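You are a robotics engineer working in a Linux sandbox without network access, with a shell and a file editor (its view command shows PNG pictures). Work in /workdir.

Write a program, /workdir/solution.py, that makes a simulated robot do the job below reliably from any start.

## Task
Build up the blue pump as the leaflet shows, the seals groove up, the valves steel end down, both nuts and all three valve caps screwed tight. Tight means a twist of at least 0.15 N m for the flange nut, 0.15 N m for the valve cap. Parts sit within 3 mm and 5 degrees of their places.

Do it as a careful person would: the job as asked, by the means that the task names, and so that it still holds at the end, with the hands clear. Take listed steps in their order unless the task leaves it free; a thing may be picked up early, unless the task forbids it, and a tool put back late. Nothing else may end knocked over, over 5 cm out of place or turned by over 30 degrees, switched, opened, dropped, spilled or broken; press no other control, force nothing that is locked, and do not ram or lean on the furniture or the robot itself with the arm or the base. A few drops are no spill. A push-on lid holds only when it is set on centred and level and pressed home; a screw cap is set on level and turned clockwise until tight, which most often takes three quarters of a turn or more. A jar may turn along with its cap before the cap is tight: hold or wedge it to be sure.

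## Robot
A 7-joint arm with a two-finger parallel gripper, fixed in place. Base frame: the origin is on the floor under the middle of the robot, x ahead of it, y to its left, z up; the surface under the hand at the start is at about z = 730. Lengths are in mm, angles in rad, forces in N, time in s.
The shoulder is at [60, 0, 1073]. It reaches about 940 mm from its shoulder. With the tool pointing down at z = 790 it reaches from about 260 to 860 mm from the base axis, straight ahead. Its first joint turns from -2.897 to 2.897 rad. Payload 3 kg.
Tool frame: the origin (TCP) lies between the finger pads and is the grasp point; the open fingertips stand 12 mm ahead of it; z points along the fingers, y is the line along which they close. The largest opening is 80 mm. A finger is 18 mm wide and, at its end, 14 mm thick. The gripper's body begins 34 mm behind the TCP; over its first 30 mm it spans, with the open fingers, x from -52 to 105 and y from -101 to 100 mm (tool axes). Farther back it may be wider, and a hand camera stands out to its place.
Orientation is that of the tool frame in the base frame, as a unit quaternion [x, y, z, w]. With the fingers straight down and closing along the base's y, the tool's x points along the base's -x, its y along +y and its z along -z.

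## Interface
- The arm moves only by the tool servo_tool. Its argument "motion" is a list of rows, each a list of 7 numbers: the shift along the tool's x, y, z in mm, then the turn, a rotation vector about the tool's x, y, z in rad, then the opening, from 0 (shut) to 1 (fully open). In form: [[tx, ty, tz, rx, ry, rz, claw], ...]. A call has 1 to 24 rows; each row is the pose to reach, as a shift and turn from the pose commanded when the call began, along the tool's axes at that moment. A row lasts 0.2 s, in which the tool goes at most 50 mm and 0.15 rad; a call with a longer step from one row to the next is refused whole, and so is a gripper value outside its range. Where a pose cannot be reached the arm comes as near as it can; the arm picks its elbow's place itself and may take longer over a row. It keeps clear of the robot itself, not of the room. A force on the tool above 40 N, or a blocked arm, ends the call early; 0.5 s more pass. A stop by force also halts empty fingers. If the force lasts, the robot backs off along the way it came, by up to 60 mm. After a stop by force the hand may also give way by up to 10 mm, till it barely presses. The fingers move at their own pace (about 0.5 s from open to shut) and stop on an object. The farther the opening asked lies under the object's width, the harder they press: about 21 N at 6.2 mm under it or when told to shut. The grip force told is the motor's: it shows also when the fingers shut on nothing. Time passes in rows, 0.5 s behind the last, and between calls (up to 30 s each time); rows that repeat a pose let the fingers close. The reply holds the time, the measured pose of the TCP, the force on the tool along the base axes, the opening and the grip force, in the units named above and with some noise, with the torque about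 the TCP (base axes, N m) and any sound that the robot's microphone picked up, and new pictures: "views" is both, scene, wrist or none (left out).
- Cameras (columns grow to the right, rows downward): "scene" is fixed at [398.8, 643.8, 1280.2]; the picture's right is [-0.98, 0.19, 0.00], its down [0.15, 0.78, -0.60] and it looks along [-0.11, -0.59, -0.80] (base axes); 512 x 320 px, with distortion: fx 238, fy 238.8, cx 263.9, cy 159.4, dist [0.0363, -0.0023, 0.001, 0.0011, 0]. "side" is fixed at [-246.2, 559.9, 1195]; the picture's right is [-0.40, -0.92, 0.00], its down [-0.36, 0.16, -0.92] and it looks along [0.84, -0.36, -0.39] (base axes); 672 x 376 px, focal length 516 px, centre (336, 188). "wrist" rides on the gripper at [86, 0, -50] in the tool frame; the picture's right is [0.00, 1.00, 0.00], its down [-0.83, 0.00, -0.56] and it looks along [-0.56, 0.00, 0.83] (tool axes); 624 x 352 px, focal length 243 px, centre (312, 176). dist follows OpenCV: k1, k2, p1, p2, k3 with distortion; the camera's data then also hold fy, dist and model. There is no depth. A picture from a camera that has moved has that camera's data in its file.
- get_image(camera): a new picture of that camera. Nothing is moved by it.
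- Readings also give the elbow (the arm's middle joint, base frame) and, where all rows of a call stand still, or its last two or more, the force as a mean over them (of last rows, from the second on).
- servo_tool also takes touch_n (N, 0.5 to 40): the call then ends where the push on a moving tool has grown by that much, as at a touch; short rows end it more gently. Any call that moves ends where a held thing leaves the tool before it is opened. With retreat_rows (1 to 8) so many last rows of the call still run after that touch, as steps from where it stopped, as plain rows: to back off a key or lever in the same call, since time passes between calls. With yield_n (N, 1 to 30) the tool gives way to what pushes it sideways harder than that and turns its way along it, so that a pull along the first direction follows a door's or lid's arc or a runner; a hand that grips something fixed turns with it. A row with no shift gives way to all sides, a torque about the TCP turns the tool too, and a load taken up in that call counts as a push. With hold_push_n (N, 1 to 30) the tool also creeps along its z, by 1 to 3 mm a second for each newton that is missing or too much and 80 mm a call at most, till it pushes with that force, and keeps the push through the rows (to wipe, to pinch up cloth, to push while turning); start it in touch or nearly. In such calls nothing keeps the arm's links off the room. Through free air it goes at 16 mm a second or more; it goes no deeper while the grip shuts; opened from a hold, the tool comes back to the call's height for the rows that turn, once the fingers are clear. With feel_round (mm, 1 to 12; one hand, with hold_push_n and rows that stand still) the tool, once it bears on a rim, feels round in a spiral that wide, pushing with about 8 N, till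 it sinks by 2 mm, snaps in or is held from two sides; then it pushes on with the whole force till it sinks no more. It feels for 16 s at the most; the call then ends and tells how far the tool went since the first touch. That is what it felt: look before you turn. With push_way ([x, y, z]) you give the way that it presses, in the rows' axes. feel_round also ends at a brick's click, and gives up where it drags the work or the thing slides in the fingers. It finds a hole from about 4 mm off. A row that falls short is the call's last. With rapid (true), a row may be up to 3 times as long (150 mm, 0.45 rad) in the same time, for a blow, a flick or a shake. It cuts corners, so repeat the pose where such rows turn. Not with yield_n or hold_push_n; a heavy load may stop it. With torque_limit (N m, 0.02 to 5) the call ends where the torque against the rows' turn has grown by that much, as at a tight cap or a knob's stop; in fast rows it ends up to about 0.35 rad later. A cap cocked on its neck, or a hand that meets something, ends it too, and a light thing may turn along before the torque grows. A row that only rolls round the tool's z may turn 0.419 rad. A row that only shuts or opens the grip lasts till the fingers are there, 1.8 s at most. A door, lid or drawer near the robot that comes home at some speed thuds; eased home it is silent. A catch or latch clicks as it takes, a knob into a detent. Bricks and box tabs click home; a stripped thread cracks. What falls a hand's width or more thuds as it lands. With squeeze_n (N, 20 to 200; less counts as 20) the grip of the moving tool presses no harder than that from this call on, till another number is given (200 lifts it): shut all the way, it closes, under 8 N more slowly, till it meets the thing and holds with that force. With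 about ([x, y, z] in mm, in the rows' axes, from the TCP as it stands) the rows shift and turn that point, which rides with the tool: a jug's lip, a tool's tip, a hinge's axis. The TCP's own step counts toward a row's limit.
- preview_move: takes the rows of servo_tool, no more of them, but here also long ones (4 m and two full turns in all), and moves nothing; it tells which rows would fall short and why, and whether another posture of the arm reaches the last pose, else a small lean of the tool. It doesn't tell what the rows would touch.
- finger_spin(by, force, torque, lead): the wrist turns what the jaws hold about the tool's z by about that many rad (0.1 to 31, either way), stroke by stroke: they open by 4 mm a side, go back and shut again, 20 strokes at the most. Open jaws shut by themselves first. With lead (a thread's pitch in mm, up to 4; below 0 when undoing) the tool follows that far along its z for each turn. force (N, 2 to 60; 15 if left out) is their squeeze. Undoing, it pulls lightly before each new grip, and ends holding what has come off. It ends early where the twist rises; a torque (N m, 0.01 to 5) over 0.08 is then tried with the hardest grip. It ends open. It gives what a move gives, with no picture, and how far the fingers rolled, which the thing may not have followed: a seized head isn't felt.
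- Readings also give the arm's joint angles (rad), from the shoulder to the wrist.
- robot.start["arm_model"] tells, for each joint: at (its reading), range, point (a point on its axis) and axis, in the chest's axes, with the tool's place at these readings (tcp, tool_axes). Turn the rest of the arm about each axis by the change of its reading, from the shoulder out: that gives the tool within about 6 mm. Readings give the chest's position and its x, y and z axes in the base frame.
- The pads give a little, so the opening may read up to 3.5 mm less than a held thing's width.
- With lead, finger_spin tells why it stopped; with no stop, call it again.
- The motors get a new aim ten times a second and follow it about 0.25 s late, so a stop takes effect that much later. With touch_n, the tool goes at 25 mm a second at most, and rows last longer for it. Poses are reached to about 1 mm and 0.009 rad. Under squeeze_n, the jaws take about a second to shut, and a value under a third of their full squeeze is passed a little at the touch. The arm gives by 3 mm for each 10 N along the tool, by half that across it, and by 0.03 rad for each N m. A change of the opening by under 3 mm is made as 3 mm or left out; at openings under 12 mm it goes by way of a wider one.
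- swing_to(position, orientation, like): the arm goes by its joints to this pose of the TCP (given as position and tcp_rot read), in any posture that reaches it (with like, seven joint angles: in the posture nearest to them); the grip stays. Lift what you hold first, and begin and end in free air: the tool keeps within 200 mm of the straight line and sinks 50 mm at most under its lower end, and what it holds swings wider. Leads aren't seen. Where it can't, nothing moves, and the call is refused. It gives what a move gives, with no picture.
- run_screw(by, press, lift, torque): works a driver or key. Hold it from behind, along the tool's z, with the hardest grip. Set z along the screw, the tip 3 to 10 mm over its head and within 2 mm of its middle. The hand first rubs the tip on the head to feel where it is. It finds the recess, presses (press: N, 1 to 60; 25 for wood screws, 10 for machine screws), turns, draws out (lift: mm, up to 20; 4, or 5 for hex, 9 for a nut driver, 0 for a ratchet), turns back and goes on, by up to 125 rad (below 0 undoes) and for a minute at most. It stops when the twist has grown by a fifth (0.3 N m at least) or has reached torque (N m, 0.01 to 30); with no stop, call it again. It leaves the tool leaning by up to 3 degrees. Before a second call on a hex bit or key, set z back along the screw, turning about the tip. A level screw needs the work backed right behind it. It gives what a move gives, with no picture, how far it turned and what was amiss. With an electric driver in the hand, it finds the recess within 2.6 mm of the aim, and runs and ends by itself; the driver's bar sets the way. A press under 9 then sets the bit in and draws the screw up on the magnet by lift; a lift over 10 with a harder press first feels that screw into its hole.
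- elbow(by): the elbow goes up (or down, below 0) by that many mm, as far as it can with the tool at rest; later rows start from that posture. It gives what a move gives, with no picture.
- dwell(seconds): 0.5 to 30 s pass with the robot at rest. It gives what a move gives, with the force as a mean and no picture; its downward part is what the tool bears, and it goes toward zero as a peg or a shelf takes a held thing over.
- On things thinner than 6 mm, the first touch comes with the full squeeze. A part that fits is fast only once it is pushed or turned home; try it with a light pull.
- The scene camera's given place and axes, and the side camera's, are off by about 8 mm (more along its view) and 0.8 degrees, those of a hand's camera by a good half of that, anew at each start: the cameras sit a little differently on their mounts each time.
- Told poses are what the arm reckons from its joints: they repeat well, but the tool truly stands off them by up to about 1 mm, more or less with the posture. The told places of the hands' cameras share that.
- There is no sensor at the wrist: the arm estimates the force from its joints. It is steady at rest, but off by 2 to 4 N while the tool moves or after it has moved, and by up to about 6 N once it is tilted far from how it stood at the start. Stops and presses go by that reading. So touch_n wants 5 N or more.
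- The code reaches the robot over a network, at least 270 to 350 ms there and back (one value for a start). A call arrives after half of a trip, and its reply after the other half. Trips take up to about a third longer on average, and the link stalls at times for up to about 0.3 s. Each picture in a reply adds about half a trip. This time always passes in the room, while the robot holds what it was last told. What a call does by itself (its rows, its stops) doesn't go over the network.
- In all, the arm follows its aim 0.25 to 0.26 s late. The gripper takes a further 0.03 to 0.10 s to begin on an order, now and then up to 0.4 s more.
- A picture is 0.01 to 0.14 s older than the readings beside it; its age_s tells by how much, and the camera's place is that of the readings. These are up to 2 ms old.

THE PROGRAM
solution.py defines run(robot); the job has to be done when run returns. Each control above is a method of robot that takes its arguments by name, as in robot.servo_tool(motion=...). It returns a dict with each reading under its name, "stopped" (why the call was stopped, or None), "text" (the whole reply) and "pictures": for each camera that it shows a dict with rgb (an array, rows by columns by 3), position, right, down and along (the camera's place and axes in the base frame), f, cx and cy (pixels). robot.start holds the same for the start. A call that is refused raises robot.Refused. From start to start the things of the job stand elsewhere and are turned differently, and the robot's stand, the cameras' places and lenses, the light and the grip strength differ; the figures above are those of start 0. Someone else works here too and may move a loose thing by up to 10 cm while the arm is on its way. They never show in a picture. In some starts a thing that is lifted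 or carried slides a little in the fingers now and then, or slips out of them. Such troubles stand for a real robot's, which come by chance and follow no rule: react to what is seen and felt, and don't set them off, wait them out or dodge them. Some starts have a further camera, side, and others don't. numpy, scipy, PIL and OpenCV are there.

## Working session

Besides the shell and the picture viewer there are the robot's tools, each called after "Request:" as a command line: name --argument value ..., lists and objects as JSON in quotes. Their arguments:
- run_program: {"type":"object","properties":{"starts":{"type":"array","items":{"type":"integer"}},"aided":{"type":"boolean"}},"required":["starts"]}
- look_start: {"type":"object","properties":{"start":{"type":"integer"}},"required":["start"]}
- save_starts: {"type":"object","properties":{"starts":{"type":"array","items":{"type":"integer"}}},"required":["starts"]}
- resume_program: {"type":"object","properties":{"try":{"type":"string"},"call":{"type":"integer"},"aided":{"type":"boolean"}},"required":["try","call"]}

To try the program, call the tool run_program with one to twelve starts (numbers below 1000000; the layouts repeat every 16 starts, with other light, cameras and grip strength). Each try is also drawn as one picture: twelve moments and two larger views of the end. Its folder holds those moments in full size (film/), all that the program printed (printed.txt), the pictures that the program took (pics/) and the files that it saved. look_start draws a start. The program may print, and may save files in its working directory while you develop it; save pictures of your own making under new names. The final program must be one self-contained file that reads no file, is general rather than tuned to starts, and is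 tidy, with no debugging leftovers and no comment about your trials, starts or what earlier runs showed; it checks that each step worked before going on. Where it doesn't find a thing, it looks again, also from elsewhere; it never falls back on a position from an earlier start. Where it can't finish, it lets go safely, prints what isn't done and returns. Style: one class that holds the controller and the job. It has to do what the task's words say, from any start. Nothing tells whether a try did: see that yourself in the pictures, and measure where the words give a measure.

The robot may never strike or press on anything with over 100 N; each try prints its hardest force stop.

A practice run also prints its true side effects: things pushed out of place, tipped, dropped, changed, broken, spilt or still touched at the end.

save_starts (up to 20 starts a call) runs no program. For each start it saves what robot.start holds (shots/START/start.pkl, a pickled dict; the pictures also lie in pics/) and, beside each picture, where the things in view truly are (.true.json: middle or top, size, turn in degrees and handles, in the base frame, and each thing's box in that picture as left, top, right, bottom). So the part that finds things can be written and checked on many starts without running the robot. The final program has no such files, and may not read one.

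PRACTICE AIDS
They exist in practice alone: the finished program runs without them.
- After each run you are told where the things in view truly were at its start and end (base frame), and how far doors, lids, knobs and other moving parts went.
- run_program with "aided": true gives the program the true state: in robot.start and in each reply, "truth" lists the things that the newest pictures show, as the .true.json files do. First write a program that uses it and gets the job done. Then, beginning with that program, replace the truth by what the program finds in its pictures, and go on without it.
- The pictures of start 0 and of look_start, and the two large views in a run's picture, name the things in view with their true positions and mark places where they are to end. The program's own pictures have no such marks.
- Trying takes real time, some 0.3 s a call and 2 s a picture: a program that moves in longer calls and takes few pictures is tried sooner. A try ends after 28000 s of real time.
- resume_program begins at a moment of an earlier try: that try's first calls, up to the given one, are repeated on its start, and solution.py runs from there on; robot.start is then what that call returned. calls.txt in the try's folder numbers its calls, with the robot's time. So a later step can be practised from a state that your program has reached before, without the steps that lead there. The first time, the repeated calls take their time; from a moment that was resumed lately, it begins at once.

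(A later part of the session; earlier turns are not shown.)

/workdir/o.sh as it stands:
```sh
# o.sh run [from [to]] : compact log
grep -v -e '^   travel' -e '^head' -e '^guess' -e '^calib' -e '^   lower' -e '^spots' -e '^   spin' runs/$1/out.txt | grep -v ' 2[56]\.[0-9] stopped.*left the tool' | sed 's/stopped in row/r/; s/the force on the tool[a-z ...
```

Request:
run_program --starts '[116,117,118,119,120,121,122,123,124,125,126,127]'

```text
start 116: the program ran to its end; ended at 1981 s after 861 calls; force stops 0; side effects: none; picture: runs/058_start116/film.png
truly, at the start (base frame, mm): alloy pump head middle [396.0, 318.0, 755.0], turned 122.0 degrees; hollow dowel middle [252.0, 416.0, 736.0], turned 127.0 degrees; hollow dowel middle [330.0, 658.0, 736.0], turned 168.0 degrees; seal retainer middle [179.0, 390.0, 735.0], turned -42.0 degrees; cup seal middle [326.0, 243.0, 734.0], turned 125.0 degrees; cage valve middle [487.0, 69.0, 742.0], turned -158.0 degrees; seal retainer middle [480.0, 544.0, 735.0], turned 160.0 degrees; cup seal middle [512.0, 480.0, 734.0], turned -98.0 degrees; cage valve middle [442.0, 143.0, 742.0], turned -130.0 degrees; seal retainer middle [333.0, 521.0, 735.0], turned 14.0 degrees; cup seal middle [388.0, 601.0, 734.0], turned -88.0 degrees; cage valve middle [633.0, 290.0, 742.0], turned -38.0 degrees; flange nut middle [769.0, 303.0, 737.0], turned -59.0 degrees; flange nut middle [705.0, 285.0, 737.0], turned 131.0 degrees; valve cap middle [386.0, 194.0, 739.0], turned -123.0 degrees; valve cap middle [558.0, 53.0, 739.0], turned 10.0 degrees
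truly, at the end (base frame, mm): alloy pump head middle [470.0, 371.0, 818.0], turned 135.0 degrees; hollow dowel middle [535.0, 307.0, 800.0], turned 147.0 degrees; hollow dowel middle [405.0, 436.0, 800.0], turned 179.0 degrees; seal retainer middle [506.0, 336.0, 799.0], turned -27.0 degrees; cup seal middle [470.0, 371.0, 808.0], turned -160.0 degrees; cage valve middle [506.0, 336.0, 839.0], turned -78.0 degrees; seal retainer middle [435.0, 407.0, 799.0], turned -95.0 degrees; cup seal middle [435.0, 407.0, 808.0], turned 162.0 degrees; cage valve middle [470.0, 371.0, 839.0], turned -57.0 degrees; seal retainer middle [470.0, 371.0, 799.0], turned 53.0 degrees; cup seal middle [506.0, 336.0, 808.0], turned -57.0 degrees; flange nut middle [405.0, 436.0, 850.0], turned 61.0 degrees; flange nut middle [535.0, 306.0, 850.0], turned 180.0 degrees; valve cap middle [506.0, 336.0, 848.0], turned -45.0 degrees; valve cap middle [470.0, 371.0, 848.0], turned -164.0 degrees; valve cap middle [435.0, 407.0, 848.0], turned 16.0 degrees

start 117: the program ran to its end; ended at 1880 s after 832 calls; force stops 0; side effects: none; picture: runs/058_start117/film.png
truly, at the start (base frame, mm): alloy pump head middle [490.0, -95.0, 755.0], turned -75.0 degrees; hollow dowel middle [468.0, 138.0, 736.0], turned -140.0 degrees; hollow dowel middle [404.0, -21.0, 736.0], turned -105.0 degrees; seal retainer middle [702.0, -211.0, 735.0], turned 141.0 degrees; cup seal middle [417.0, 94.0, 734.0], turned 137.0 degrees; cage valve middle [515.0, -381.0, 742.0], turned -74.0 degrees; seal retainer middle [397.0, 34.0, 735.0], turned -119.0 degrees; cup seal middle [678.0, -89.0, 734.0], turned 15.0 degrees; cage valve middle [582.0, -378.0, 742.0], turned -93.0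 degrees; seal retainer middle [557.0, 104.0, 735.0], turned -111.0 degrees; cup seal middle [649.0, -8.0, 734.0], turned -89.0 degrees; cage valve middle [533.0, -344.0, 742.0], turned 151.0 degrees; flange nut middle [681.0, -286.0, 737.0], turned -27.0 degrees; flange nut middle [697.0, -383.0, 737.0], turned 79.0 degrees; valve cap middle [416.0, -366.0, 739.0], turned 51.0 degrees; valve cap middle [639.0, -387.0, 739.0], turned -73.0 degrees
truly, at the end (base frame, mm): alloy pump head middle [595.0, -170.0, 818.0], turned -90.0 degrees; hollow dowel middle [595.0, -78.0, 800.0], turned -151.0 degrees; hollow dowel middle [595.0, -262.0, 800.0], turned 16.0 degrees; seal retainer middle [595.0, -120.0, 799.0], turned 71.0 degrees; cup seal middle [595.0, -220.0, 808.0], turned 176.0 degrees; cage valve middle [595.0, -221.0, 839.0], turned -24.0 degrees; seal retainer middle [595.0, -170.0, 799.0], turned -134.0 degrees; cup seal middle [595.0, -120.0, 808.0], turned -30.0 degrees; cage valve middle [595.0, -120.0, 839.0], turned -38.0 degrees; seal retainer middle [595.0, -220.0, 799.0], turned -96.0 degrees; cup seal middle [595.0, -170.0, 808.0], turned -91.0 degrees; cage valve middle [595.0, -171.0, 839.0], turned -128.0 degrees; flange nut middle [595.0, -78.0, 850.0], turned -91.0 degrees; flange nut middle [595.0, -262.0, 850.0], turned 137.0 degrees; valve cap middle [595.0, -220.0, 848.0], turned 150.0 degrees; valve cap middle [595.0, -170.0, 848.0], turned 29.0 degrees

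start 118: the program ran to its end; ended at 1907 s after 880 calls; force stops 0; side effects: none; picture: runs/058_start118/film.png
truly, at the start (base frame, mm): alloy pump head middle [430.0, -301.0, 755.0], turned -137.0 degrees; hollow dowel middle [672.0, -352.0, 736.0], turned 158.0 degrees; hollow dowel middle [611.0, -365.0, 736.0], turned 168.0 degrees; seal retainer middle [380.0, -243.0, 735.0], turned 56.0 degrees; cup seal middle [579.0, -279.0, 734.0], turned 130.0 degrees; cage valve middle [288.0, -395.0, 742.0], turned -103.0 degrees; seal retainer middle [169.0, -440.0, 735.0], turned 126.0 degrees; cup seal middle [593.0, -513.0, 734.0], turned -82.0 degrees; cage valve middle [297.0, -628.0, 742.0], turned -118.0 degrees; seal retainer middle [532.0, -559.0, 735.0], turned -113.0 degrees; cup seal middle [720.0, -455.0, 734.0], turned 108.0 degrees; cage valve middle [432.0, -646.0, 742.0], turned -75.0 degrees; flange nut middle [235.0, -601.0, 737.0], turned -84.0 degrees; flange nut middle [332.0, -692.0, 737.0], turned 110.0 degrees; valve cap middle [295.0, -477.0, 739.0], turned -98.0 degrees; valve cap middle [195.0, -553.0, 739.0], turned -134.0 degrees
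truly, at the end (base frame, mm): alloy pump head middle [442.0, -471.0, 818.0], turned -135.0 degrees; hollow dowel middle [377.0, -536.0, 800.0], turned -173.0 degrees; hollow dowel middle [507.0, -405.0, 800.0], turned -132.0 degrees; seal retainer middle [442.0, -471.0, 799.0], turned 141.0 degrees; cup seal middle [407.0, -506.0, 808.0], turned 161.0 degrees; cage valve middle [407.0, -506.0, 839.0], turned -42.0 degrees; seal retainer middle [407.0, -506.0, 799.0], turned -157.0 degrees; cup seal middle [442.0, -470.0, 808.0], turned 37.0 degrees; cage valve middle [478.0, -435.0, 839.0], turned -68.0 degrees; seal retainer middle [477.0, -435.0, 799.0], turned -43.0 degrees; cup seal middle [477.0, -435.0, 808.0], turned -157.0 degrees; cage valve middle [442.0, -471.0, 839.0], turned -9.0 degrees; flange nut middle [377.0, -535.0, 850.0], turned -31.0 degrees; flange nut middle [507.0, -405.0, 850.0], turned -151.0 degrees; valve cap middle [442.0, -471.0, 848.0], turned -14.0 degrees; valve cap middle [407.0, -506.0, 848.0], turned -75.0 degrees

start 119: the program ran to its end; ended at 1874 s after 833 calls; force stops 0; side effects: none; picture: runs/058_start119/film.png
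truly, at the start (base frame, mm): alloy pump head middle [366.0, -81.0, 755.0], turned -101.0 degrees; hollow dowel middle [657.0, -182.0, 736.0], turned -29.0 degrees; hollow dowel middle [479.0, 179.0, 736.0], turned 80.0 degrees; seal retainer middle [368.0, 172.0, 735.0], turned -3.0 degrees; cup seal middle [429.0, 161.0, 734.0], turned -139.0 degrees; cage valve middle [339.0, -261.0, 742.0], turned 15.0 degrees; seal retainer middle [312.0, 165.0, 735.0], turned 145.0 degrees; cup seal middle [594.0, -133.0, 734.0], turned -108.0 degrees; cage valve middle [490.0, -262.0, 742.0], turned 50.0 degrees; seal retainer middle [505.0, 104.0, 735.0], turned 130.0 degrees; cup seal middle [597.0, 229.0, 734.0], turned 106.0 degrees; cage valve middle [579.0, -84.0, 742.0], turned 38.0 degrees; flange nut middle [540.0, -339.0, 737.0], turned 16.0 degrees; flange nut middle [651.0, -125.0, 737.0], turned -61.0 degrees; valve cap middle [284.0, -113.0, 739.0], turned -77.0 degrees; valve cap middle [391.0, -308.0, 739.0], turned -57.0 degrees
truly, at the end (base frame, mm): alloy pump head middle [495.0, -70.0, 818.0], turned -90.0 degrees; hollow dowel middle [495.0, 22.0, 800.0], turned 46.0 degrees; hollow dowel middle [495.0, -162.0, 800.0], turned 120.0 degrees; seal retainer middle [495.0, -120.0, 799.0], turned 53.0 degrees; cup seal middle [495.0, -120.0, 808.0], turned -121.0 degrees; cage valve middle [495.0, -120.0, 839.0], turned 103.0 degrees; seal retainer middle [495.0, -70.0, 799.0], turned 155.0 degrees; cup seal middle [495.0, -20.0, 808.0], turned -172.0 degrees; cage valve middle [496.0, -70.0, 839.0], turned 95.0 degrees; seal retainer middle [495.0, -20.0, 799.0], turned -75.0 degrees; cup seal middle [495.0, -70.0, 808.0], turned 117.0 degrees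; cage valve middle [496.0, -20.0, 839.0], turned -22.0 degrees; flange nut middle [495.0, 22.0, 850.0], turned 16.0 degrees; valve cap middle [495.0, -20.0, 848.0], turned 30.0 degrees; valve cap middle [495.0, -120.0, 848.0], turned 32.0 degrees; valve cap middle [495.0, -70.0, 848.0], turned 31.0 degrees

start 120: the program ran to its end; ended at 1971 s after 901 calls; force stops 0; side effects: none; picture: runs/058_start120/film.png
truly, at the start (base frame, mm): alloy pump head middle [316.0, 345.0, 755.0], turned -66.0 degrees; hollow dowel middle [473.0, 531.0, 736.0], turned 74.0 degrees; hollow dowel middle [379.0, 600.0, 736.0], turned -83.0 degrees; seal retainer middle [296.0, 558.0, 735.0], turned 2.0 degrees; cup seal middle [280.0, 242.0, 734.0], turned 20.0 degrees; cage valve middle [456.0, 194.0, 742.0], turned -56.0 degrees; seal retainer middle [177.0, 463.0, 735.0], turned -155.0 degrees; cup seal middle [541.0, 493.0, 734.0], turned -45.0 degrees; cage valve middle [411.0, 253.0, 742.0], turned -133.0 degrees; seal retainer middle [108.0, 493.0, 735.0], turned -161.0 degrees; cup seal middle [413.0, 540.0, 734.0], turned 3.0 degrees; cage valve middle [580.0, 371.0, 742.0], turned 137.0 degrees; flange nut middle [579.0, 441.0, 737.0], turned -172.0 degrees; flange nut middle [548.0, 263.0, 737.0], turned -146.0 degrees; valve cap middle [419.0, 162.0, 739.0], turned -64.0 degrees; valve cap middle [457.0, 286.0, 739.0], turned -104.0 degrees
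truly, at the end (base frame, mm): alloy pump head middle [434.0, 407.0, 818.0], turned -45.0 degrees; hollow dowel middle [370.0, 472.0, 800.0], turned 140.0 degrees; hollow dowel middle [500.0, 341.0, 800.0], turned -107.0 degrees; seal retainer middle [399.0, 442.0, 799.0], turned 42.0 degrees; cup seal middle [470.0, 371.0, 808.0], turned 104.0 degrees; cage valve middle [470.0, 371.0, 839.0], turned 9.0 degrees; seal retainer middle [435.0, 407.0, 799.0], turned -140.0 degrees; cup seal middle [435.0, 407.0, 808.0], turned 43.0 degrees; seal retainer middle [470.0, 371.0, 799.0], turned -157.0 degrees; cup seal middle [399.0, 442.0, 808.0], turned 97.0 degrees; cage valve middle [399.0, 443.0, 839.0], turned 111.0 degrees; flange nut middle [370.0, 472.0, 850.0], turned -118.0 degrees; flange nut middle [500.0, 342.0, 850.0], turned -120.0 degrees; valve cap middle [434.0, 407.0, 848.0], turned 14.0 degrees; valve cap middle [399.0, 443.0, 848.0], turned 15.0 degrees; valve cap middle [470.0, 372.0, 848.0], turned -166.0 degrees

start 121: the program ran to its end; ended at 2002 s after 908 calls; force stops 0; side effects: none; picture: runs/058_start121/film.png
truly, at the start (base frame, mm): alloy pump head middle [304.0, 409.0, 755.0], turned -175.0 degrees; hollow dowel middle [84.0, 612.0, 736.0], turned -134.0 degrees; hollow dowel middle [80.0, 512.0, 736.0], turned -94.0 degrees; seal retainer middle [161.0, 442.0, 735.0], turned 177.0 degrees; cup seal middle [128.0, 366.0, 734.0], turned 111.0 degrees; cage valve middle [521.0, 496.0, 742.0], turned 13.0 degrees; seal retainer middle [282.0, 477.0, 735.0], turned -177.0 degrees; cup seal middle [120.0, 543.0, 734.0], turned -1.0 degrees; cage valve middle [507.0, 441.0, 742.0], turned 64.0 degrees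; seal retainer middle [358.0, 655.0, 735.0], turned -93.0 degrees; cup seal middle [224.0, 685.0, 734.0], turned -109.0 degrees; cage valve middle [415.0, 643.0, 742.0], turned -107.0 degrees; flange nut middle [464.0, 629.0, 737.0], turned 132.0 degrees; flange nut middle [304.0, 657.0, 737.0], turned 124.0 degrees; valve cap middle [582.0, 451.0, 739.0], turned -62.0 degrees; valve cap middle [426.0, 472.0, 739.0], turned 18.0 degrees
truly, at the end (base frame, mm): alloy pump head middle [319.0, 545.0, 818.0], turned 180.0 degrees; hollow dowel middle [412.0, 545.0, 800.0], turned -81.0 degrees; hollow dowel middle [228.0, 545.0, 800.0], turned -98.0 degrees; seal retainer middle [370.0, 545.0, 799.0], turned 176.0 degrees; cup seal middle [370.0, 545.0, 808.0], turned 156.0 degrees; cage valve middle [319.0, 545.0, 839.0], turned 89.0 degrees; seal retainer middle [270.0, 545.0, 799.0], turned -82.0 degrees; cup seal middle [320.0, 545.0, 808.0], turned 32.0 degrees; cage valve middle [369.0, 545.0, 839.0], turned 153.0 degrees; seal retainer middle [320.0, 545.0, 799.0], turned -148.0 degrees; cup seal middle [270.0, 545.0, 808.0], turned -52.0 degrees; cage valve middle [270.0, 545.0, 839.0], turned -151.0 degrees; flange nut middle [412.0, 545.0, 850.0], turned -75.0 degrees; flange nut middle [228.0, 545.0, 850.0], turned 48.0 degrees; valve cap middle [319.0, 545.0, 848.0], turned 121.0 degrees; valve cap middle [269.0, 545.0, 848.0], turned 119.0 degrees

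start 122: the program ran to its end; ended at 2143 s after 1127 calls; force stops 1, the hardest at 40 N; side effects: none; picture: runs/058_start122/film.png
truly, at the start (base frame, mm): alloy pump head middle [446.0, -134.0, 755.0], turned -95.0 degrees; hollow dowel middle [455.0, 92.0, 736.0], turned 12.0 degrees; hollow dowel middle [373.0, -116.0, 736.0], turned -102.0 degrees; seal retainer middle [374.0, -203.0, 735.0], turned -5.0 degrees; cup seal middle [376.0, -9.0, 734.0], turned 70.0 degrees; cage valve middle [434.0, -311.0, 742.0], turned -93.0 degrees; seal retainer middle [627.0, -256.0, 735.0], turned 148.0 degrees; cup seal middle [665.0, -74.0, 734.0], turned 161.0 degrees; cage valve middle [508.0, -319.0, 742.0], turned -30.0 degrees; seal retainer middle [661.0, -135.0, 735.0], turned -41.0 degrees; cup seal middle [654.0, -18.0, 734.0], turned -177.0 degrees; cage valve middle [650.0, -308.0, 742.0], turned -75.0 degrees; flange nut middle [654.0, -197.0, 737.0], turned -175.0 degrees; flange nut middle [745.0, -459.0, 737.0], turned -17.0 degrees; valve cap middle [354.0, -397.0, 739.0], turned -8.0 degrees; valve cap middle [415.0, -425.0, 739.0], turned -95.0 degrees
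truly, at the end (base frame, mm): alloy pump head middle [545.0, -170.0, 818.0], turned -90.0 degrees; hollow dowel middle [545.0, -262.0, 800.0], turned 41.0 degrees; hollow dowel middle [545.0, -78.0, 800.0], turned -12.0 degrees; seal retainer middle [545.0, -220.0, 799.0], turned 75.0 degrees; cup seal middle [545.0, -170.0, 808.0], turned 154.0 degrees; cage valve middle [434.0, -311.0, 742.0], turned -93.0 degrees; seal retainer middle [545.0, -120.0, 799.0], turned -102.0 degrees; cup seal middle [545.0, -120.0, 808.0], turned -158.0 degrees; cage valve middle [508.0, -319.0, 742.0], turned -30.0 degrees; seal retainer middle [545.0, -170.0, 799.0], turned -106.0 degrees; cup seal middle [545.0, -220.0, 808.0], turned -153.0 degrees; flange nut middle [545.0, -262.0, 850.0], turned 73.0 degrees; flange nut middle [747.0, -460.0, 737.0], turned -25.0 degrees; valve cap middle [354.0, -397.0, 739.0], turned -8.0 degrees; valve cap middle [415.0, -425.0, 739.0], turned -95.0 degrees; valve cap middle [551.0, -380.0, 739.0], turned 59.0 degrees
Stopped, since no nut could be picked up. Not fitted: 1 x nut, 3 x valve, 3 x cap.

start 123: the program ran to its end; ended at 1997 s after 907 calls; force stops 0; side effects: none; picture: runs/058_start123/film.png
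truly, at the start (base frame, mm): alloy pump head middle [335.0, 267.0, 755.0], turned 159.0 degrees; hollow dowel middle [322.0, 625.0, 736.0], turned -156.0 degrees; hollow dowel middle [535.0, 475.0, 736.0], turned -163.0 degrees; seal retainer middle [193.0, 491.0, 735.0], turned -11.0 degrees; cup seal middle [187.0, 374.0, 734.0], turned 149.0 degrees; cage valve middle [518.0, 182.0, 742.0], turned -27.0 degrees; seal retainer middle [499.0, 548.0, 735.0], turned -31.0 degrees; cup seal middle [360.0, 519.0, 734.0], turned -79.0 degrees; cage valve middle [482.0, 204.0, 742.0], turned -36.0 degrees; seal retainer middle [285.0, 467.0, 735.0], turned -2.0 degrees; cup seal middle [584.0, 406.0, 734.0], turned -133.0 degrees; cage valve middle [705.0, 367.0, 742.0], turned -95.0 degrees; flange nut middle [736.0, 246.0, 737.0], turned 140.0 degrees; flange nut middle [646.0, 422.0, 737.0], turned 94.0 degrees; valve cap middle [629.0, 76.0, 739.0], turned -75.0 degrees; valve cap middle [562.0, 148.0, 739.0], turned 169.0 degrees
truly, at the end (base frame, mm): alloy pump head middle [471.0, 371.0, 818.0], turned 135.0 degrees; hollow dowel middle [536.0, 306.0, 800.0], turned -137.0 degrees; hollow dowel middle [405.0, 436.0, 800.0], turned 116.0 degrees; seal retainer middle [506.0, 336.0, 799.0], turned 5.0 degrees; cup seal middle [506.0, 336.0, 808.0], turned 165.0 degrees; cage valve middle [471.0, 371.0, 839.0], turned -12.0 degrees; seal retainer middle [435.0, 406.0, 799.0], turned 34.0 degrees; cup seal middle [471.0, 371.0, 808.0], turned -102.0 degrees; cage valve middle [436.0, 406.0, 839.0], turned 29.0 degrees; seal retainer middle [471.0, 371.0, 799.0], turned 18.0 degrees; cup seal middle [435.0, 406.0, 808.0], turned 160.0 degrees; cage valve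 middle [506.0, 336.0, 839.0], turned -35.0 degrees; flange nut middle [405.0, 436.0, 850.0], turned -74.0 degrees; flange nut middle [535.0, 306.0, 850.0], turned 179.0 degrees; valve cap middle [435.0, 406.0, 848.0], turned 135.0 degrees; valve cap middle [506.0, 335.0, 848.0], turned -105.0 degrees

start 124: the program ran to its end; ended at 1985 s after 877 calls; force stops 2, the hardest at 40 N; side effects: none; picture: runs/058_start124/film.png
truly, at the start (base frame, mm): alloy pump head middle [360.0, 151.0, 755.0], turned -65.0 degrees; hollow dowel middle [294.0, 522.0, 736.0], turned 141.0 degrees; hollow dowel middle [215.0, 401.0, 736.0], turned -180.0 degrees; seal retainer middle [329.0, 342.0, 735.0], turned 34.0 degrees; cup seal middle [282.0, 312.0, 734.0], turned -100.0 degrees; cage valve middle [486.0, 72.0, 742.0], turned -56.0 degrees; seal retainer middle [268.0, 422.0, 735.0], turned 169.0 degrees; cup seal middle [366.0, 551.0, 734.0], turned 82.0 degrees; cage valve middle [529.0, 142.0, 742.0], turned -6.0 degrees; seal retainer middle [423.0, 233.0, 735.0], turned 141.0 degrees; cup seal middle [513.0, 381.0, 734.0], turned 53.0 degrees; cage valve middle [662.0, 300.0, 742.0], turned -29.0 degrees; flange nut middle [589.0, 372.0, 737.0], turned 178.0 degrees; flange nut middle [763.0, 170.0, 737.0], turned 101.0 degrees; valve cap middle [609.0, -4.0, 739.0], turned -133.0 degrees; valve cap middle [591.0, 55.0, 739.0], turned -32.0 degrees
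truly, at the end (base frame, mm): alloy pump head middle [471.0, 301.0, 818.0], turned -45.0 degrees; hollow dowel middle [536.0, 235.0, 800.0], turned 146.0 degrees; hollow dowel middle [405.0, 366.0, 800.0], turned 150.0 degrees; seal retainer middle [471.0, 301.0, 799.0], turned 123.0 degrees; cup seal middle [471.0, 301.0, 808.0], turned -11.0 degrees; cage valve middle [506.0, 265.0, 839.0], turned 24.0 degrees; seal retainer middle [506.0, 265.0, 799.0], turned -166.0 degrees; cup seal middle [506.0, 265.0, 808.0], turned 113.0 degrees; cage valve middle [471.0, 301.0, 839.0], turned 74.0 degrees; seal retainer middle [435.0, 336.0, 799.0], turned -128.0 degrees; cup seal middle [435.0, 336.0, 808.0], turned -41.0 degrees; cage valve middle [435.0, 336.0, 839.0], turned 61.0 degrees; flange nut middle [405.0, 366.0, 850.0], turned -59.0 degrees; flange nut middle [535.0, 235.0, 850.0], turned -60.0 degrees; valve cap middle [435.0, 336.0, 848.0], turned 76.0 degrees; valve cap middle [506.0, 265.0, 848.0], turned 135.0 degrees

start 125: the program ran to its end; ended at 1839 s after 833 calls; force stops 0; side effects: none; picture: runs/058_start125/film.png
truly, at the start (base frame, mm): alloy pump head middle [326.0, 271.0, 755.0], turned -42.0 degrees; hollow dowel middle [544.0, 312.0, 736.0], turned 15.0 degrees; hollow dowel middle [318.0, 363.0, 736.0], turned -180.0 degrees; seal retainer middle [157.0, 407.0, 735.0], turned -63.0 degrees; cup seal middle [54.0, 439.0, 734.0], turned -47.0 degrees; cage valve middle [502.0, 150.0, 742.0], turned -15.0 degrees; seal retainer middle [319.0, 675.0, 735.0], turned 178.0 degrees; cup seal middle [288.0, 623.0, 734.0], turned 138.0 degrees; cage valve middle [490.0, 223.0, 742.0], turned -20.0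 degrees; seal retainer middle [258.0, 471.0, 735.0], turned 151.0 degrees; cup seal middle [412.0, 578.0, 734.0], turned 106.0 degrees; cage valve middle [551.0, 233.0, 742.0], turned -4.0 degrees; flange nut middle [538.0, 99.0, 737.0], turned 40.0 degrees; flange nut middle [598.0, 369.0, 737.0], turned -28.0 degrees; valve cap middle [347.0, 149.0, 739.0], turned -122.0 degrees; valve cap middle [587.0, 199.0, 739.0], turned 43.0 degrees
truly, at the end (base frame, mm): alloy pump head middle [399.0, 371.0, 818.0], turned -45.0 degrees; hollow dowel middle [334.0, 436.0, 800.0], turned -33.0 degrees; seal retainer middle [435.0, 336.0, 799.0], turned -48.0 degrees; cup seal middle [400.0, 371.0, 808.0], turned -47.0 degrees; cage valve middle [435.0, 336.0, 839.0], turned 55.0 degrees; seal retainer middle [399.0, 371.0, 799.0], turned -102.0 degrees; cup seal middle [435.0, 336.0, 808.0], turned 157.0 degrees; cage valve middle [399.0, 372.0, 839.0], turned 40.0 degrees; seal retainer middle [364.0, 406.0, 799.0], turned -74.0 degrees; cup seal middle [364.0, 406.0, 808.0], turned 172.0 degrees; cage valve middle [364.0, 407.0, 839.0], turned 27.0 degrees; flange nut middle [334.0, 436.0, 850.0], turned 179.0 degrees; flange nut middle [465.0, 306.0, 850.0], turned -1.0 degrees; valve cap middle [435.0, 336.0, 848.0], turned -43.0 degrees; valve cap middle [399.0, 371.0, 848.0], turned -164.0 degrees; valve cap middle [364.0, 406.0, 848.0], turned -165.0 degrees

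start 126: the program ran to its end; ended at 1875 s after 841 calls; force stops 0; side effects: none; picture: runs/058_start126/film.png
truly, at the start (base frame, mm): alloy pump head middle [445.0, 205.0, 755.0], turned -45.0 degrees; hollow dowel middle [603.0, 374.0, 736.0], turned 62.0 degrees; hollow dowel middle [334.0, 477.0, 736.0], turned -135.0 degrees; seal retainer middle [361.0, 381.0, 735.0], turned -48.0 degrees; cup seal middle [248.0, 301.0, 734.0], turned 125.0 degrees; cage valve middle [638.0, 18.0, 742.0], turned -45.0 degrees; seal retainer middle [348.0, 216.0, 735.0], turned -31.0 degrees; cup seal middle [476.0, 459.0, 734.0], turned 159.0 degrees; cage valve middle [702.0, 145.0, 742.0], turned 29.0 degrees; seal retainer middle [224.0, 388.0, 735.0], turned -3.0 degrees; cup seal middle [651.0, 345.0, 734.0], turned -39.0 degrees; cage valve middle [677.0, 217.0, 742.0], turned -44.0 degrees; flange nut middle [776.0, 186.0, 737.0], turned -93.0 degrees; flange nut middle [869.0, 238.0, 737.0], turned 32.0 degrees; valve cap middle [425.0, 118.0, 739.0], turned 58.0 degrees; valve cap middle [643.0, 189.0, 739.0], turned 108.0 degrees
truly, at the end (base frame, mm): alloy pump head middle [541.0, 300.0, 818.0], turned -45.0 degrees; hollow dowel middle [606.0, 236.0, 800.0], turned -109.0 degrees; seal retainer middle [541.0, 301.0, 799.0], turned -38.0 degrees; cup seal middle [576.0, 265.0, 808.0], turned 164.0 degrees; cage valve middle [541.0, 300.0, 839.0], turned 100.0 degrees; seal retainer middle [506.0, 336.0, 799.0], turned 60.0 degrees; cup seal middle [541.0, 300.0, 808.0], turned 166.0 degrees; cage valve middle [577.0, 265.0, 839.0], turned 84.0 degrees; seal retainer middle [577.0, 265.0, 799.0], turned 22.0 degrees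; cage valve middle [506.0, 336.0, 839.0], turned 72.0 degrees; flange nut middle [606.0, 235.0, 850.0], turned -59.0 degrees; flange nut middle [476.0, 366.0, 850.0], turned -117.0 degrees; valve cap middle [577.0, 265.0, 848.0], turned 135.0 degrees; valve cap middle [506.0, 336.0, 848.0], turned -166.0 degrees; valve cap middle [541.0, 300.0, 848.0], turned -44.0 degrees; leaflet middle [737.0, 542.0, 863.0], turned -44.0 degrees

start 127: the program ran to its end; ended at 2141 s after 1053 calls; force stops 0; side effects: none; picture: runs/058_start127/film.png
truly, at the start (base frame, mm): alloy pump head middle [421.0, 313.0, 755.0], turned 130.0 degrees; hollow dowel middle [514.0, 299.0, 736.0], turned -142.0 degrees; hollow dowel middle [529.0, 511.0, 736.0], turned 84.0 degrees; seal retainer middle [393.0, 664.0, 735.0], turned 101.0 degrees; cup seal middle [326.0, 445.0, 734.0], turned 34.0 degrees; cage valve middle [580.0, 170.0, 742.0], turned -64.0 degrees; seal retainer middle [581.0, 460.0, 735.0], turned -118.0 degrees; cup seal middle [308.0, 334.0, 734.0], turned -60.0 degrees; cage valve middle [605.0, 202.0, 742.0], turned -13.0 degrees; seal retainer middle [423.0, 517.0, 735.0], turned -89.0 degrees; cup seal middle [271.0, 482.0, 734.0], turned -174.0 degrees; cage valve middle [554.0, 224.0, 742.0], turned 36.0 degrees; flange nut middle [472.0, 564.0, 737.0], turned 138.0 degrees; flange nut middle [727.0, 223.0, 737.0], turned 66.0 degrees; valve cap middle [419.0, 205.0, 739.0], turned -23.0 degrees; valve cap middle [507.0, 189.0, 739.0], turned -76.0 degrees
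truly, at the end (base frame, mm): alloy pump head middle [542.0, 372.0, 818.0], turned 135.0 degrees; hollow dowel middle [476.0, 436.0, 800.0], turned -51.0 degrees; hollow dowel middle [606.0, 306.0, 800.0], turned -170.0 degrees; seal retainer middle [541.0, 371.0, 799.0], turned 47.0 degrees; cup seal middle [541.0, 371.0, 808.0], turned 71.0 degrees; cage valve middle [577.0, 336.0, 839.0], turned 7.0 degrees; seal retainer middle [506.0, 407.0, 799.0], turned -43.0 degrees; cup seal middle [506.0, 407.0, 808.0], turned 38.0 degrees; cage valve middle [542.0, 372.0, 839.0], turned 11.0 degrees; seal retainer middle [577.0, 336.0, 799.0], turned -39.0 degrees; cup seal middle [576.0, 336.0, 808.0], turned -150.0 degrees; cage valve middle [506.0, 407.0, 839.0], turned 87.0 degrees; flange nut middle [476.0, 436.0, 850.0], turned 166.0 degrees; flange nut middle [606.0, 306.0, 850.0], turned 60.0 degrees; valve cap middle [577.0, 336.0, 848.0], turned 15.0 degrees; valve cap middle [542.0, 372.0, 848.0], turned 15.0 degrees
```

```bash
cd /workdir && n=$(grep -n "^pick.* nut" runs/058_start122/out.txt | sed -n 2p | cut -d: -f1); sed -n "$n,\$p" runs/058_start122/out.txt | grep -v -e '^head' -e '^   lower' | cut -c1-190 | head -120
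```

```text
pick 464 nut [ 745.76 -458.43] yaw 4.71 [ 0.24 -0.1   0.  ] 10
   travel [-0.46 -0.87  0.17]  [-0.43  1.19 -0.3   0.99  0.44  0.76  0.78]
  refind nut [-0.85  0.1 ] str 0.82 share 0.81 None est [ 744.91 -458.33]
  down [ 0.89 -0.37 -0.33] 
  shut [-0.11  0.03  2.47] 16.4 37.8 
  inhand shut w 16.4 f 37.8
  !! 478 [744.1, -457.8, 773.5] 0.0 stopped in row 1: the held thing left the tool; the commanded pose is 
   travel [0.41 0.99 0.4 ]  [-0.2  -0.01 -0.17  2.49 -0.01  0.66 -0.37]
things cap(417,-424) cap(356,-397) cap(552,-380) val(435,-310) val(509,-319) val(651,-307) unk(748,-459) str(485,152)1.5 str(560,152)1.5
inspect 506 [ 748.14 -458.7 ] 0 [] []
   travel [0.44 0.92 0.2 ]  [0.02 0.33 0.28 2.49 0.55 0.43 0.94]
   travel [-0.06  0.22 -0.7 ]  [ 0.07  0.09  0.27  2.57 -0.04  0.49  0.37]
   travel [ 0.04 -0.38 -0.7 ]  [ 0.11  0.31  0.2   2.54 -0.2   0.3  -1.08]
   travel [-0.56  0.12  0.4 ]  [ 0.05  0.09  0.29  2.57 -0.05  0.49 -2.76]
inspect 522 [485.06 151.58] 4 None None
   travel [ 0.54  0.65 -0.8 ]  [0.12 0.45 0.13 2.25 0.48 0.54 0.98]
   travel [-0.06 -0.15 -0.1 ]  [ 0.16  0.25  0.13  2.32 -0.05  0.57  0.33]
   travel [-0.86  0.45 -0.1 ]  [ 0.04  0.44  0.22  2.3  -0.22  0.42 -1.12]
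   travel [ 0.34  0.15 -0.2 ]  [-0.17  0.28  0.46  2.32 -0.22  0.59 -2.69]
inspect 539 [560.06 151.75] 4 None None
   travel [-0.59  0.79  0.2 ]  [-0.45 -0.02  0.08  2.5   0.01  0.65 -0.38]
things cap(417,-424) cap(356,-397) cap(552,-380) val(435,-310) val(509,-319) val(651,-307) unk(748,-459) str(486,152)1.5 str(561,152)1.5
inspect 567 [ 748.32 -459.03] 0 [] []
   travel [ 0.34 -0.28 -0.2 ]  [-0.26  0.36  0.52  2.5   0.33  0.39  1.1 ]
   travel [-0.26  0.62  0.6 ]  [-0.24  0.1   0.57  2.56 -0.11  0.5   0.42]
   travel [ 0.34  0.22 -0.1 ]  [-0.18  0.35  0.44  2.52 -0.45  0.34 -0.9 ]
   travel [-0.06 -0.28  0.3 ]  [-0.3   0.1   0.63  2.56 -0.14  0.5  -2.7 ]
inspect 583 [486.06 151.58] 4 None None
   travel [ 0.04  0.35 -0.1 ]  [-0.09  0.47  0.33  2.25  0.3   0.52  1.11]
   travel [ 0.24  0.25 -0.8 ]  [-0.12  0.27  0.4   2.31 -0.19  0.59  0.43]
   travel [-0.06  0.65  0.  ]  [-0.2   0.48  0.45  2.28 -0.47  0.46 -0.95]
   travel [ 0.14 -0.25 -0.5 ]  [-0.5   0.36  0.77  2.3  -0.42  0.63 -2.55]
inspect 600 [561.06 151.75] 4 None None
   travel [ 0.51 -0.11  1.3 ]  [-0.78 -0.01  0.41  2.49  0.    0.67 -0.37]
things cap(417,-424) cap(356,-397) cap(552,-380) val(435,-310) val(509,-319) val(651,-307) str(486,152)1.5 str(560,151)1.5 unk(746,-457)1.4
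inspect 628 [ 746.44 -456.83] 0 [] []
   travel [-0.16  0.72  0.  ]  [-0.43  0.41  0.67  2.51  0.13  0.37  1.25]
   travel [-0.16  0.02 -0.8 ]  [-0.57  0.14  0.89  2.56 -0.23  0.5   0.51]
   travel [0.44 0.82 0.4 ]  [-0.38  0.39  0.62  2.51 -0.64  0.37 -0.77]
   travel [ 0.14 -0.18 -0.9 ]  [-0.68  0.16  0.98  2.56 -0.29  0.51 -2.59]
inspect 644 [486.06 151.58] 4 None None
straighten 644 [-0.68  0.16  0.98  2.56 -0.29  0.51 -2.59]
   -> [-0.43  0.07  0.1   2.32 -0.01  0.75 -0.79] [ 546.8 -170.1  950. ]  70.2
   travel [-0.06  0.75  0.2 ]  [0.03 0.46 0.21 2.25 0.4  0.53 1.03]
   travel [ 0.14  0.35 -0.1 ]  [ 0.07  0.25  0.22  2.32 -0.1   0.57  0.36]
   travel [ 0.44 -0.15  0.3 ]  [-0.03  0.45  0.29  2.29 -0.3   0.43 -1.07]
   travel [ 0.44 -0.35 -0.5 ]  [-0.27  0.29  0.54  2.31 -0.26  0.59 -2.67]
inspect 662 [560.06 150.75] 4 None None
   travel [-1.39 -0.11 -0.3 ]  [-0.53 -0.02  0.16  2.5   0.01  0.65 -0.38]
things cap(417,-424) cap(356,-397) cap(552,-380) val(435,-310) val(509,-319) val(651,-307) unk(748,-459) str(485,151)1.5 str(560,151)1.5
inspect 690 [ 748.48 -458.72] 0 [] []
   travel [-0.36 -0.28 -0.9 ]  [-0.37  0.39  0.61  2.51  0.22  0.37  1.18]
   travel [ 0.24 -0.08  0.5 ]  [-0.4   0.11  0.72  2.56 -0.15  0.51  0.44]
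   travel [-0.76 -0.48  0.  ]  [-0.31  0.37  0.55  2.52 -0.57  0.36 -0.81]
   travel [-0.56 -0.18 -0.9 ]  [-0.53  0.13  0.84  2.56 -0.2   0.5  -2.66]
inspect 706 [485.06 150.58] 4 None None
   travel [ 0.04  0.05 -0.1 ]  [-0.22  0.49  0.44  2.26  0.19  0.5   1.18]
   travel [-0.26  0.05  0.  ]  [-0.24  0.28  0.52  2.32 -0.25  0.59  0.47]
   travel [ 0.74 -0.15  0.3 ]  [-0.31  0.51  0.55  2.27 -0.57  0.49 -0.87]
   travel [-0.36  0.65 -0.6 ]  [-0.67  0.43  0.94  2.29 -0.57  0.68 -2.44]
inspect 723 [560.06 150.75] 4 None None
straighten 723 [-0.67  0.43  0.94  2.29 -0.57  0.68 -2.44]
   -> [-0.39  0.07  0.05  2.32 -0.    0.75 -0.79] [ 546.5 -170.2  949.8]  70.2
   travel [-0.19  0.39  0.3 ]  [-0.39 -0.01  0.02  2.5  -0.01  0.65 -0.36]
things cap(417,-424) cap(356,-397) cap(552,-380) val(435,-310) val(509,-319) val(651,-307) unk(748,-459) str(486,151)1.5 str(560,151)1.5 unk(818,-443)1.4
inspect 752 [ 818.4  -442.67] 0 [] []
inspect 752 [ 748.38 -458.89] 0 [] []
   travel [ 0.04  0.02 -0.2 ]  [-0.14  0.35  0.41  2.5   0.44  0.41  1.01]
   travel [-0.46  0.22 -0.6 ]  [-0.1   0.09  0.43  2.57 -0.08  0.49  0.4 ]
   travel [-0.46 -0.18  0.  ]  [-0.06  0.33  0.34  2.53 -0.34  0.32 -0.98]
   travel [-0.26  0.22  0.2 ]  [-0.15  0.09  0.48  2.56 -0.09  0.49 -2.74]
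inspect 768 [486.06 150.58] 4 None None
   travel [ 0.34 -0.15  0.  ]  [-0.01  0.46  0.25  2.26  0.39  0.52  1.04]
   travel [ 0.24 -0.35  0.3 ]  [ 0.03  0.25  0.26  2.32 -0.12  0.58  0.38]
   travel [-0.06  0.35  0.3 ]  [-0.06  0.45  0.31  2.3  -0.33  0.43 -1.04]
   travel [-0.46  0.75  0.2 ]  [-0.35  0.3   0.63  2.31 -0.31  0.6  -2.63]
inspect 785 [560.06 150.75] 4 None None
   travel [-0.79  0.39  1.9 ]  [-0.62 -0.02  0.25  2.5   0.01  0.66 -0.37]
things cap(417,-424) cap(356,-397) cap(552,-380) val(435,-310) val(509,-319) val(651,-307) str(486,152)1.5 str(560,152)1.5 unk(750,-459)1.5 unk(568,-281)1.4 unk(832,-461)1.4
   travel [-0.34 -0.47 -0.1 ]  [-0.58  0.47  0.07  2.1  -0.07  0.57  0.7 ]
   travel [ 0.46 -0.27  0.  ]  [-0.71  0.39  0.21  2.11 -0.13  0.66 -0.42]
   travel [-0.44 -0.27  0.2 ]  [-0.99  0.53  0.47  2.09 -0.41  0.61 -2.2 ]
   travel [0.16 0.13 0.2 ]  [-1.13  0.47  0.63  2.09 -0.42  0.7  -2.96]
inspect 829 [ 568.04 -281.23] 4 None None
inspect 829 [ 832.44 -460.64] 0 [] []
inspect 829 [ 749.72 -459.33] 0 [] []
   travel [-0.06  0.22  0.1 ]  [-0.43  0.41  0.66  2.51  0.15  0.37  1.23]
   travel [ 0.14 -0.48 -0.2 ]  [-0.55  0.14  0.86  2.55 -0.21  0.51  0.49]
   travel [ 0.04  0.82 -0.4 ]  [-0.36  0.39  0.6   2.51 -0.63  0.37 -0.77]
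   travel [-0.86  0.02 -0.9 ]  [-0.65  0.16  0.96  2.56 -0.27  0.51 -2.61]
inspect 846 [486.06 151.58] 4 None None
straighten 846 [-0.65  0.16  0.96  2.56 -0.27  0.51 -2.61]
   -> [-0.49  0.07  0.15  2.32 -0.01  0.75 -0.78] [ 545.8 -169.9  950.1]  70.2
   travel [ 0.01  0.59 -0.4 ]  [-0.49 -0.01  0.12  2.5  -0.    0.65 -0.37]
things cap(417,-424) cap(356,-397) cap(552,-380) val(435,-310) val(509,-319) val(651,-307) unk(748,-459) str(486,151)1.5 str(560,152)1.5
inspect 875 [ 748.44 -458.8 ] 0 [] []
   travel [-0.16  0.05 -0.9 ]  [-0.16  0.48  0.39  2.26  0.25  0.51  1.14]
   travel [0.14 0.55 0.3 ]  [-0.14  0.27  0.42  2.32 -0.19  0.59  0.43]
   travel [-0.46 -0.05 -0.2 ]  [-0.24  0.49  0.48  2.29 -0.51  0.46 -0.93]
   travel [ 0.34 -0.25 -0.3 ]  [-0.58  0.38  0.85  2.3  -0.49  0.64 -2.5 ]
inspect 891 [560.06 151.75] 4 None None
   travel [ 0.24 -0.58  0.2 ]  [-0.31  0.37  0.56  2.51  0.27  0.38  1.15]
   travel [0.04 0.12 0.  ]  [-0.31  0.1   0.63  2.57 -0.13  0.49  0.43]
   travel [ 0.24  0.52 -0.5 ]  [-0.24  0.36  0.5   2.52 -0.52  0.35 -0.86]
   travel [-0.36  0.22  0.8 ]  [-0.39  0.11  0.7   2.56 -0.15  0.5  -2.69]
inspect 908 [486.06 150.58] 4 None None
   travel [0.31 0.49 0.3 ]  [-0.89 -0.01  0.53  2.49  0.01  0.67 -0.38]
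things cap(417,-424) cap(356,-397) cap(552,-380) val(435,-310) val(509,-319) val(651,-307) str(486,151)1.5 str(560,151)1.5 unk(748,-458)1.5
straighten 936 [-2.83 -0.52  2.35  2.11  0.61  0.27 -3.22]
   -> [-0.34  0.07  0.01  2.32  0.    0.75 -0.79] [ 546.3 -169.5  950.4]  69.8
   travel [-0.26  0.25 -0.3 ]  [0.04 0.46 0.21 2.25 0.41 0.54 1.03]
   travel [-0.26 -0.45  0.1 ]  [ 0.07  0.25  0.21  2.32 -0.1   0.58  0.37]
   travel [0.04 1.25 0.4 ]  [-0.02  0.45  0.28  2.3  -0.29  0.42 -1.08]
   travel [0.14 0.15 0.3 ]  [-0.3   0.29  0.57  2.32 -0.28  0.6  -2.65]
inspect 953 [560.06 150.75] 4 None None
inspect 953 [ 747.85 -458.39] 0 [] []
   travel [ 0.04 -0.38  0.3 ]  [-0.11  0.34  0.39  2.5   0.43  0.41  1.03]
   travel [-0.16  0.92  0.1 ]  [-0.07  0.09  0.41  2.56 -0.08  0.49  0.4 ]
   travel [-0.06  0.62  0.1 ]  [-0.03  0.32  0.31  2.53 -0.34  0.31 -0.98]
   travel [-0.46  0.32 -0.7 ]  [-0.12  0.1   0.45  2.56 -0.1   0.49 -2.73]
```

```bash
cd /workdir && for r in runs/058_*; do echo "== $r"; grep -E "FAILED|MISSED|REFUSED|straighten" $r/out.txt | cut -c1-110; grep -c RIM $r/out.txt; grep '!!' $r/out.txt | grep -v ' 2[2-6]\.[0-9] stopped.*left the tool' | cut -c1-140; done
```

```text
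== runs/058_start116
0
== runs/058_start117
straighten 97 [-1.98 -0.55  2.49  2.49  1.04  0.38 -2.17]
straighten 342 [-2.45 -0.71  2.21  2.53  1.35  0.56 -1.68]
0
== runs/058_start118
5
== runs/058_start119
9
== runs/058_start120
2
== runs/058_start121
2
== runs/058_start122
straighten 187 [-2.76 -0.48  2.34  2.17  0.6   0.25 -3.23]
straighten 365 [-2.39 -0.5   2.22  2.62  1.12  0.44 -2.77]
straighten 644 [-0.68  0.16  0.98  2.56 -0.29  0.51 -2.59]
straighten 723 [-0.67  0.43  0.94  2.29 -0.57  0.68 -2.44]
straighten 846 [-0.65  0.16  0.96  2.56 -0.27  0.51 -2.61]
straighten 936 [-2.83 -0.52  2.35  2.11  0.61  0.27 -3.22]
straighten 1031 [-0.7   0.45  0.97  2.29 -0.61  0.69 -2.42]
0
  !! 156 [626.0, -257.5, 836.1] 0.0 stopped in row 1: the held thing left the tool; the commanded pose is 
  !! 328 [546.1, -119.6, 823.8] 20.7 stopped in row 2: the force on the tool passed its limit at 40 N (the 
  !! 478 [744.1, -457.8, 773.5] 0.0 stopped in row 1: the held thing left the tool; the commanded pose is 
== runs/058_start123
4
== runs/058_start124
straighten 294 [-0.42  0.61  0.99  2.3  -0.88  0.67 -1.13]
0
  !! 291 [470.0, 300.3, 823.9] 20.5 stopped in row 16: the force on the tool passed its limit at 40 N (the
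  !! 564 [405.9, 365.2, 869.1] 12.3 stopped in row 13: the force on the tool passed its limit at 40 N (the
== runs/058_start125
0
== runs/058_start126
1
== runs/058_start127
FAILED dowel -92.0 162
20
```

```bash
cd /workdir && grep -B4 -A3 "passed its limit" runs/058_start124/out.txt runs/058_start122/out.txt runs/057_start115/out.txt | cut -d/ -f3- | cut -c1-250; cat t41.py; grep -c . runs/058_start127/out.txt; sh o.sh 058_start127 1 60
```

```text
out.txt-   carry 280 2 [800 800 800 805 828 828 848 849 849 849 849 860 860]
out.txt-   travel [-0.32  0.18 -0.3 ]  [-0.5   0.56  1.09  2.32 -0.8   0.71 -1.17]
out.txt-  inhand hover w 26.3 f 1.7
out.txt-   lower 0.0 False [-0.2, -0.2, 4.7]
out.txt:  !! 291 [470.0, 300.3, 823.9] 20.5 stopped in row 16: the force on the tool passed its limit at 40 N (the
out.txt-   lower 4.4 True [-0.9, -1.0, 4.4]
out.txt-   lower 3.9 True [-0.7, 0.1, 3.6]
out.txt-  press -0.6
--
out.txt-   spin 2.09 0.3 [405.6 364.5 860.4] 2.09  26.4
out.txt-   spin 2.09 0.3 [405.8 365.2 859.8] 2.09  26.4
out.txt-   spin 2.09 0.3 [405.6 364.9 860.3] 0.19 the twist at the wrist rose to the torque asked for 26.3
out.txt-  screwed 18 842.76 True the twist at the wrist rose to the torque asked for
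out.txt:  !! 564 [405.9, 365.2, 869.1] 12.3 stopped in row 13: the force on the tool passed its limit at 40 N (the
out.txt-   lower 4.6 True [-1.2, -0.5, 0.7]
out.txt-   lower 4.6 True [-1.0, -0.2, 0.9]
out.txt-  press 0.1
--
out.txt-   lower 4.9 True [1.5, -2.4, -1.3]
out.txt-   lower 2.0 True [0.9, -1.4, 0.1]
out.txt-   lower 0.7 False [0.5, -1.1, -0.3]
out.txt-   lower 3.7 False [-0.7, 0.4, 10.7]
out.txt:  !! 328 [546.1, -119.6, 823.8] 20.7 stopped in row 2: the force on the tool passed its limit at 40 N (the 
out.txt-   lower 4.3 True [1.2, -1.5, 4.7]
out.txt-  press -0.2
out.txt-pick 330 head [ 446.8  -133.81] yaw 1.5 [-0.26  0.    0.  ] 10
--
out.txt-  inhand hover w 26.3 f 0.7
out.txt-   lower 5.6 True [-1.2, -0.3, -0.2]
out.txt-   lower 1.1 False [1.3, 0.9, 0.6]
out.txt-   lower -0.5 False [-0.2, 0.2, 0.7]
out.txt:  !! 351 [471.1, 370.3, 824.0] 20.4 stopped in row 17: the force on the tool passed its limit at 40 N (the
out.txt-   lower 4.5 True [-2.4, 0.1, 2.6]
out.txt-   lower 3.0 False [-3.8, -1.8, 11.2]
out.txt-   lower 3.8 True [-2.9, -1.8, 8.9]
"""plan all picks offline on the first survey of one run per layout"""
from t37 import *
import time
from multiprocessing import Pool
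def one(run):
    job,f,W,V=prep(run); vs=V[1:7]+[view(job,f,k) for k in range(15,27)]
    t0=time.time(); job.read_bench(vs); out=[]
    lack=[k.name for k in S.SMALL if job.lacking(k)>0]
    while job.to_do:
        step,along=job.to_do[0]
        for _ in range(6):
            thing,grip=job.next_pick(step.kind)
            if not thing: out.append(f'NO {step.kind.name}'); break
            job.things=[t for t in job.things if t is not thing]
            if thing.kind is step.kind and not grip.lean.any():
                if grip.worth<6 or grip.merit<2: out.append(f'{thing.kind.name[:3]} w{grip.worth} m{grip.merit:.0f}')
                break
            held=S.SimpleNamespace(kind=thing.kind,height=grip.position[2]-730,grip=grip,turned=thing.yaw-grip.yaw)
            b=S.bearing(grip.position); o=S.tool_axes(grip.yaw,grip.lean)[:,2]@S.heading(b)
            try: pose,new=job.free_spot(held,thing.kind)
            except RuntimeError: out.append('NO ROOM'); break
            job.things.append(new)
            out.append(f"[{thing.kind.name[:3]} r{math.dist(thing.place[:2],(60,0)):.0f} {grip.lean[0]:.2f},{grip.lean[1]:.1f} out{o:.2f} w{grip.worth}>{pose.worth}]")
        job.head_on|=step.kind is S.HEAD; job.to_do.pop(0)
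    return f"{int(run.split('start')[1])%16} {lack or ''} "+' '.join(out)
if __name__=='__main__':
    R={}
    for run in sorted(glob.glob('runs/04[1-9]_*')+glob.glob('runs/05*')):
        if os.path.exists(run+'/log.pkl'): R[int(run.split('start')[1])%16]=run
    print(len(R),os.cpu_count())
    with Pool(4) as p:
        for l in p.map(one,[R[k] for k in sorted(R)]): print(l)
438
things hea(421,314) sea(271,483) dow(514,300) ret(423,518) dow(528,512) sea(326,445) sea(309,335) val(581,171) ret(393,665) nut(727,224) nut(472,565) 
pick 59 dowel [528.41 512.04] yaw 0.52 [0. 0.3 0. ] 11.5
 refind dowel [0.49 0.22] str 0.74 share 0.87 None
 down [ 0.1 0.05 -0.12] 
 shut [-0. 0.15 -0.12] 14.1 43.6 
 inhand shut w 14.1 f 43.6
aside 70 [570.3 92.24 730. ] 0.96 12
 carry 70 2 [807 821 846 851 856 856 856 856 856 845 845 820 807 807 807 807]
 inhand aside w 14.1 f 43.5
pick 80 dowel [570.8 92.3] yaw 0.97 [0. 0. 0.] 12
 refind dowel [-0.4 -0.23] str 0.71 share 0.87 None
 down [-0.5 0.33 -0.7 ] 
 shut [-0.6 0.13 -0.2 ] 14.1 43.5 
 inhand shut w 14.1 f 43.5
 carry 94 2 [801 801 801 801 801 810 835 860 885 885 896 896]
 inhand hover w 14.1 f 44.0
 RIM (0, 0) 855.3
 RIM (1.3, 0) 856.0
 RIM (-1.3, 0) 855.3
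 RIM (2.6, 0) 856.7
 RIM (-2.6, 0) 855.7
 RIM (0, 1) 855.1
 RIM (0, -1) 856.4
 RIM (3.9, 0) 856.9
 RIM (-3.9, 0) 857.0
FAILED dowel -92.0 162
aside 162 [570.3 92.24 730. ] 0.96 12
 carry 162 2 [896 896 885 885 860 835 810 801 801 801 801 801]
 inhand aside w 14.1 f 43.3
pick 171 dowel [570.7 92.7] yaw 0.96 [0. 0. 0.] 12
 refind dowel [-0.12 0.46] str 0.72 share 0.9 None
 down [ 0.12 -0.16 0.1 ] 
 shut [ 0.02 -0.06 0.1 ] 14.1 44.4 
 inhand shut w 14.1 f 44.4
 carry 183 2 [801 801 801 801 801 810 835 860 885 885 896 896]
 inhand hover w 14.1 f 43.8
 RIM (0, 0) 855.1
 RIM (1.3, 0) 855.8
 RIM (-1.3, 0) 855.4
 RIM (2.6, 0) 856.8
 RIM (-2.6, 0) 855.5
 seen 0.51
pick 232 head [421.36 314.38] yaw 2.28 [0 0 0] 10
 refind head [-0.7 0.43] str 1 share 0.79 None
 down [-0.57 0.19 0.4 ] 
 shut [-0.07 -0.31 -0.2 ] 47.1 42.9 
 inhand shut w 47.1 f 42.9
aside 249 [398.31 327.77 730. ] 2.36 12
 carry 249 2 [806 806]
 inhand aside w 47.1 f 42.5
pick 257 dowel [514.14 300.12] yaw 0.79 [ 0. -0.2 0. ] 6
 refind dowel [-0.19 -0.13] str 0.75 share 0.91 None
 down [ 0.15 -0.39 0.55] 
 shut [-0.05 -0.29 0.65] 14.1 44.6 
 inhand shut w 14.1 f 44.6
aside 268 [570.3 92.24 730. ] 0.96 12
 carry 268 2 [806 806 806 806 806 806 806 806 806]
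 inhand aside w 14.1 f 43.8
pick 277 dowel [570.6 92. ] yaw 0.96 [0. 0. 0.] 12
 refind dowel [0.17 0.56] str 0.75 share 0.93 None
```

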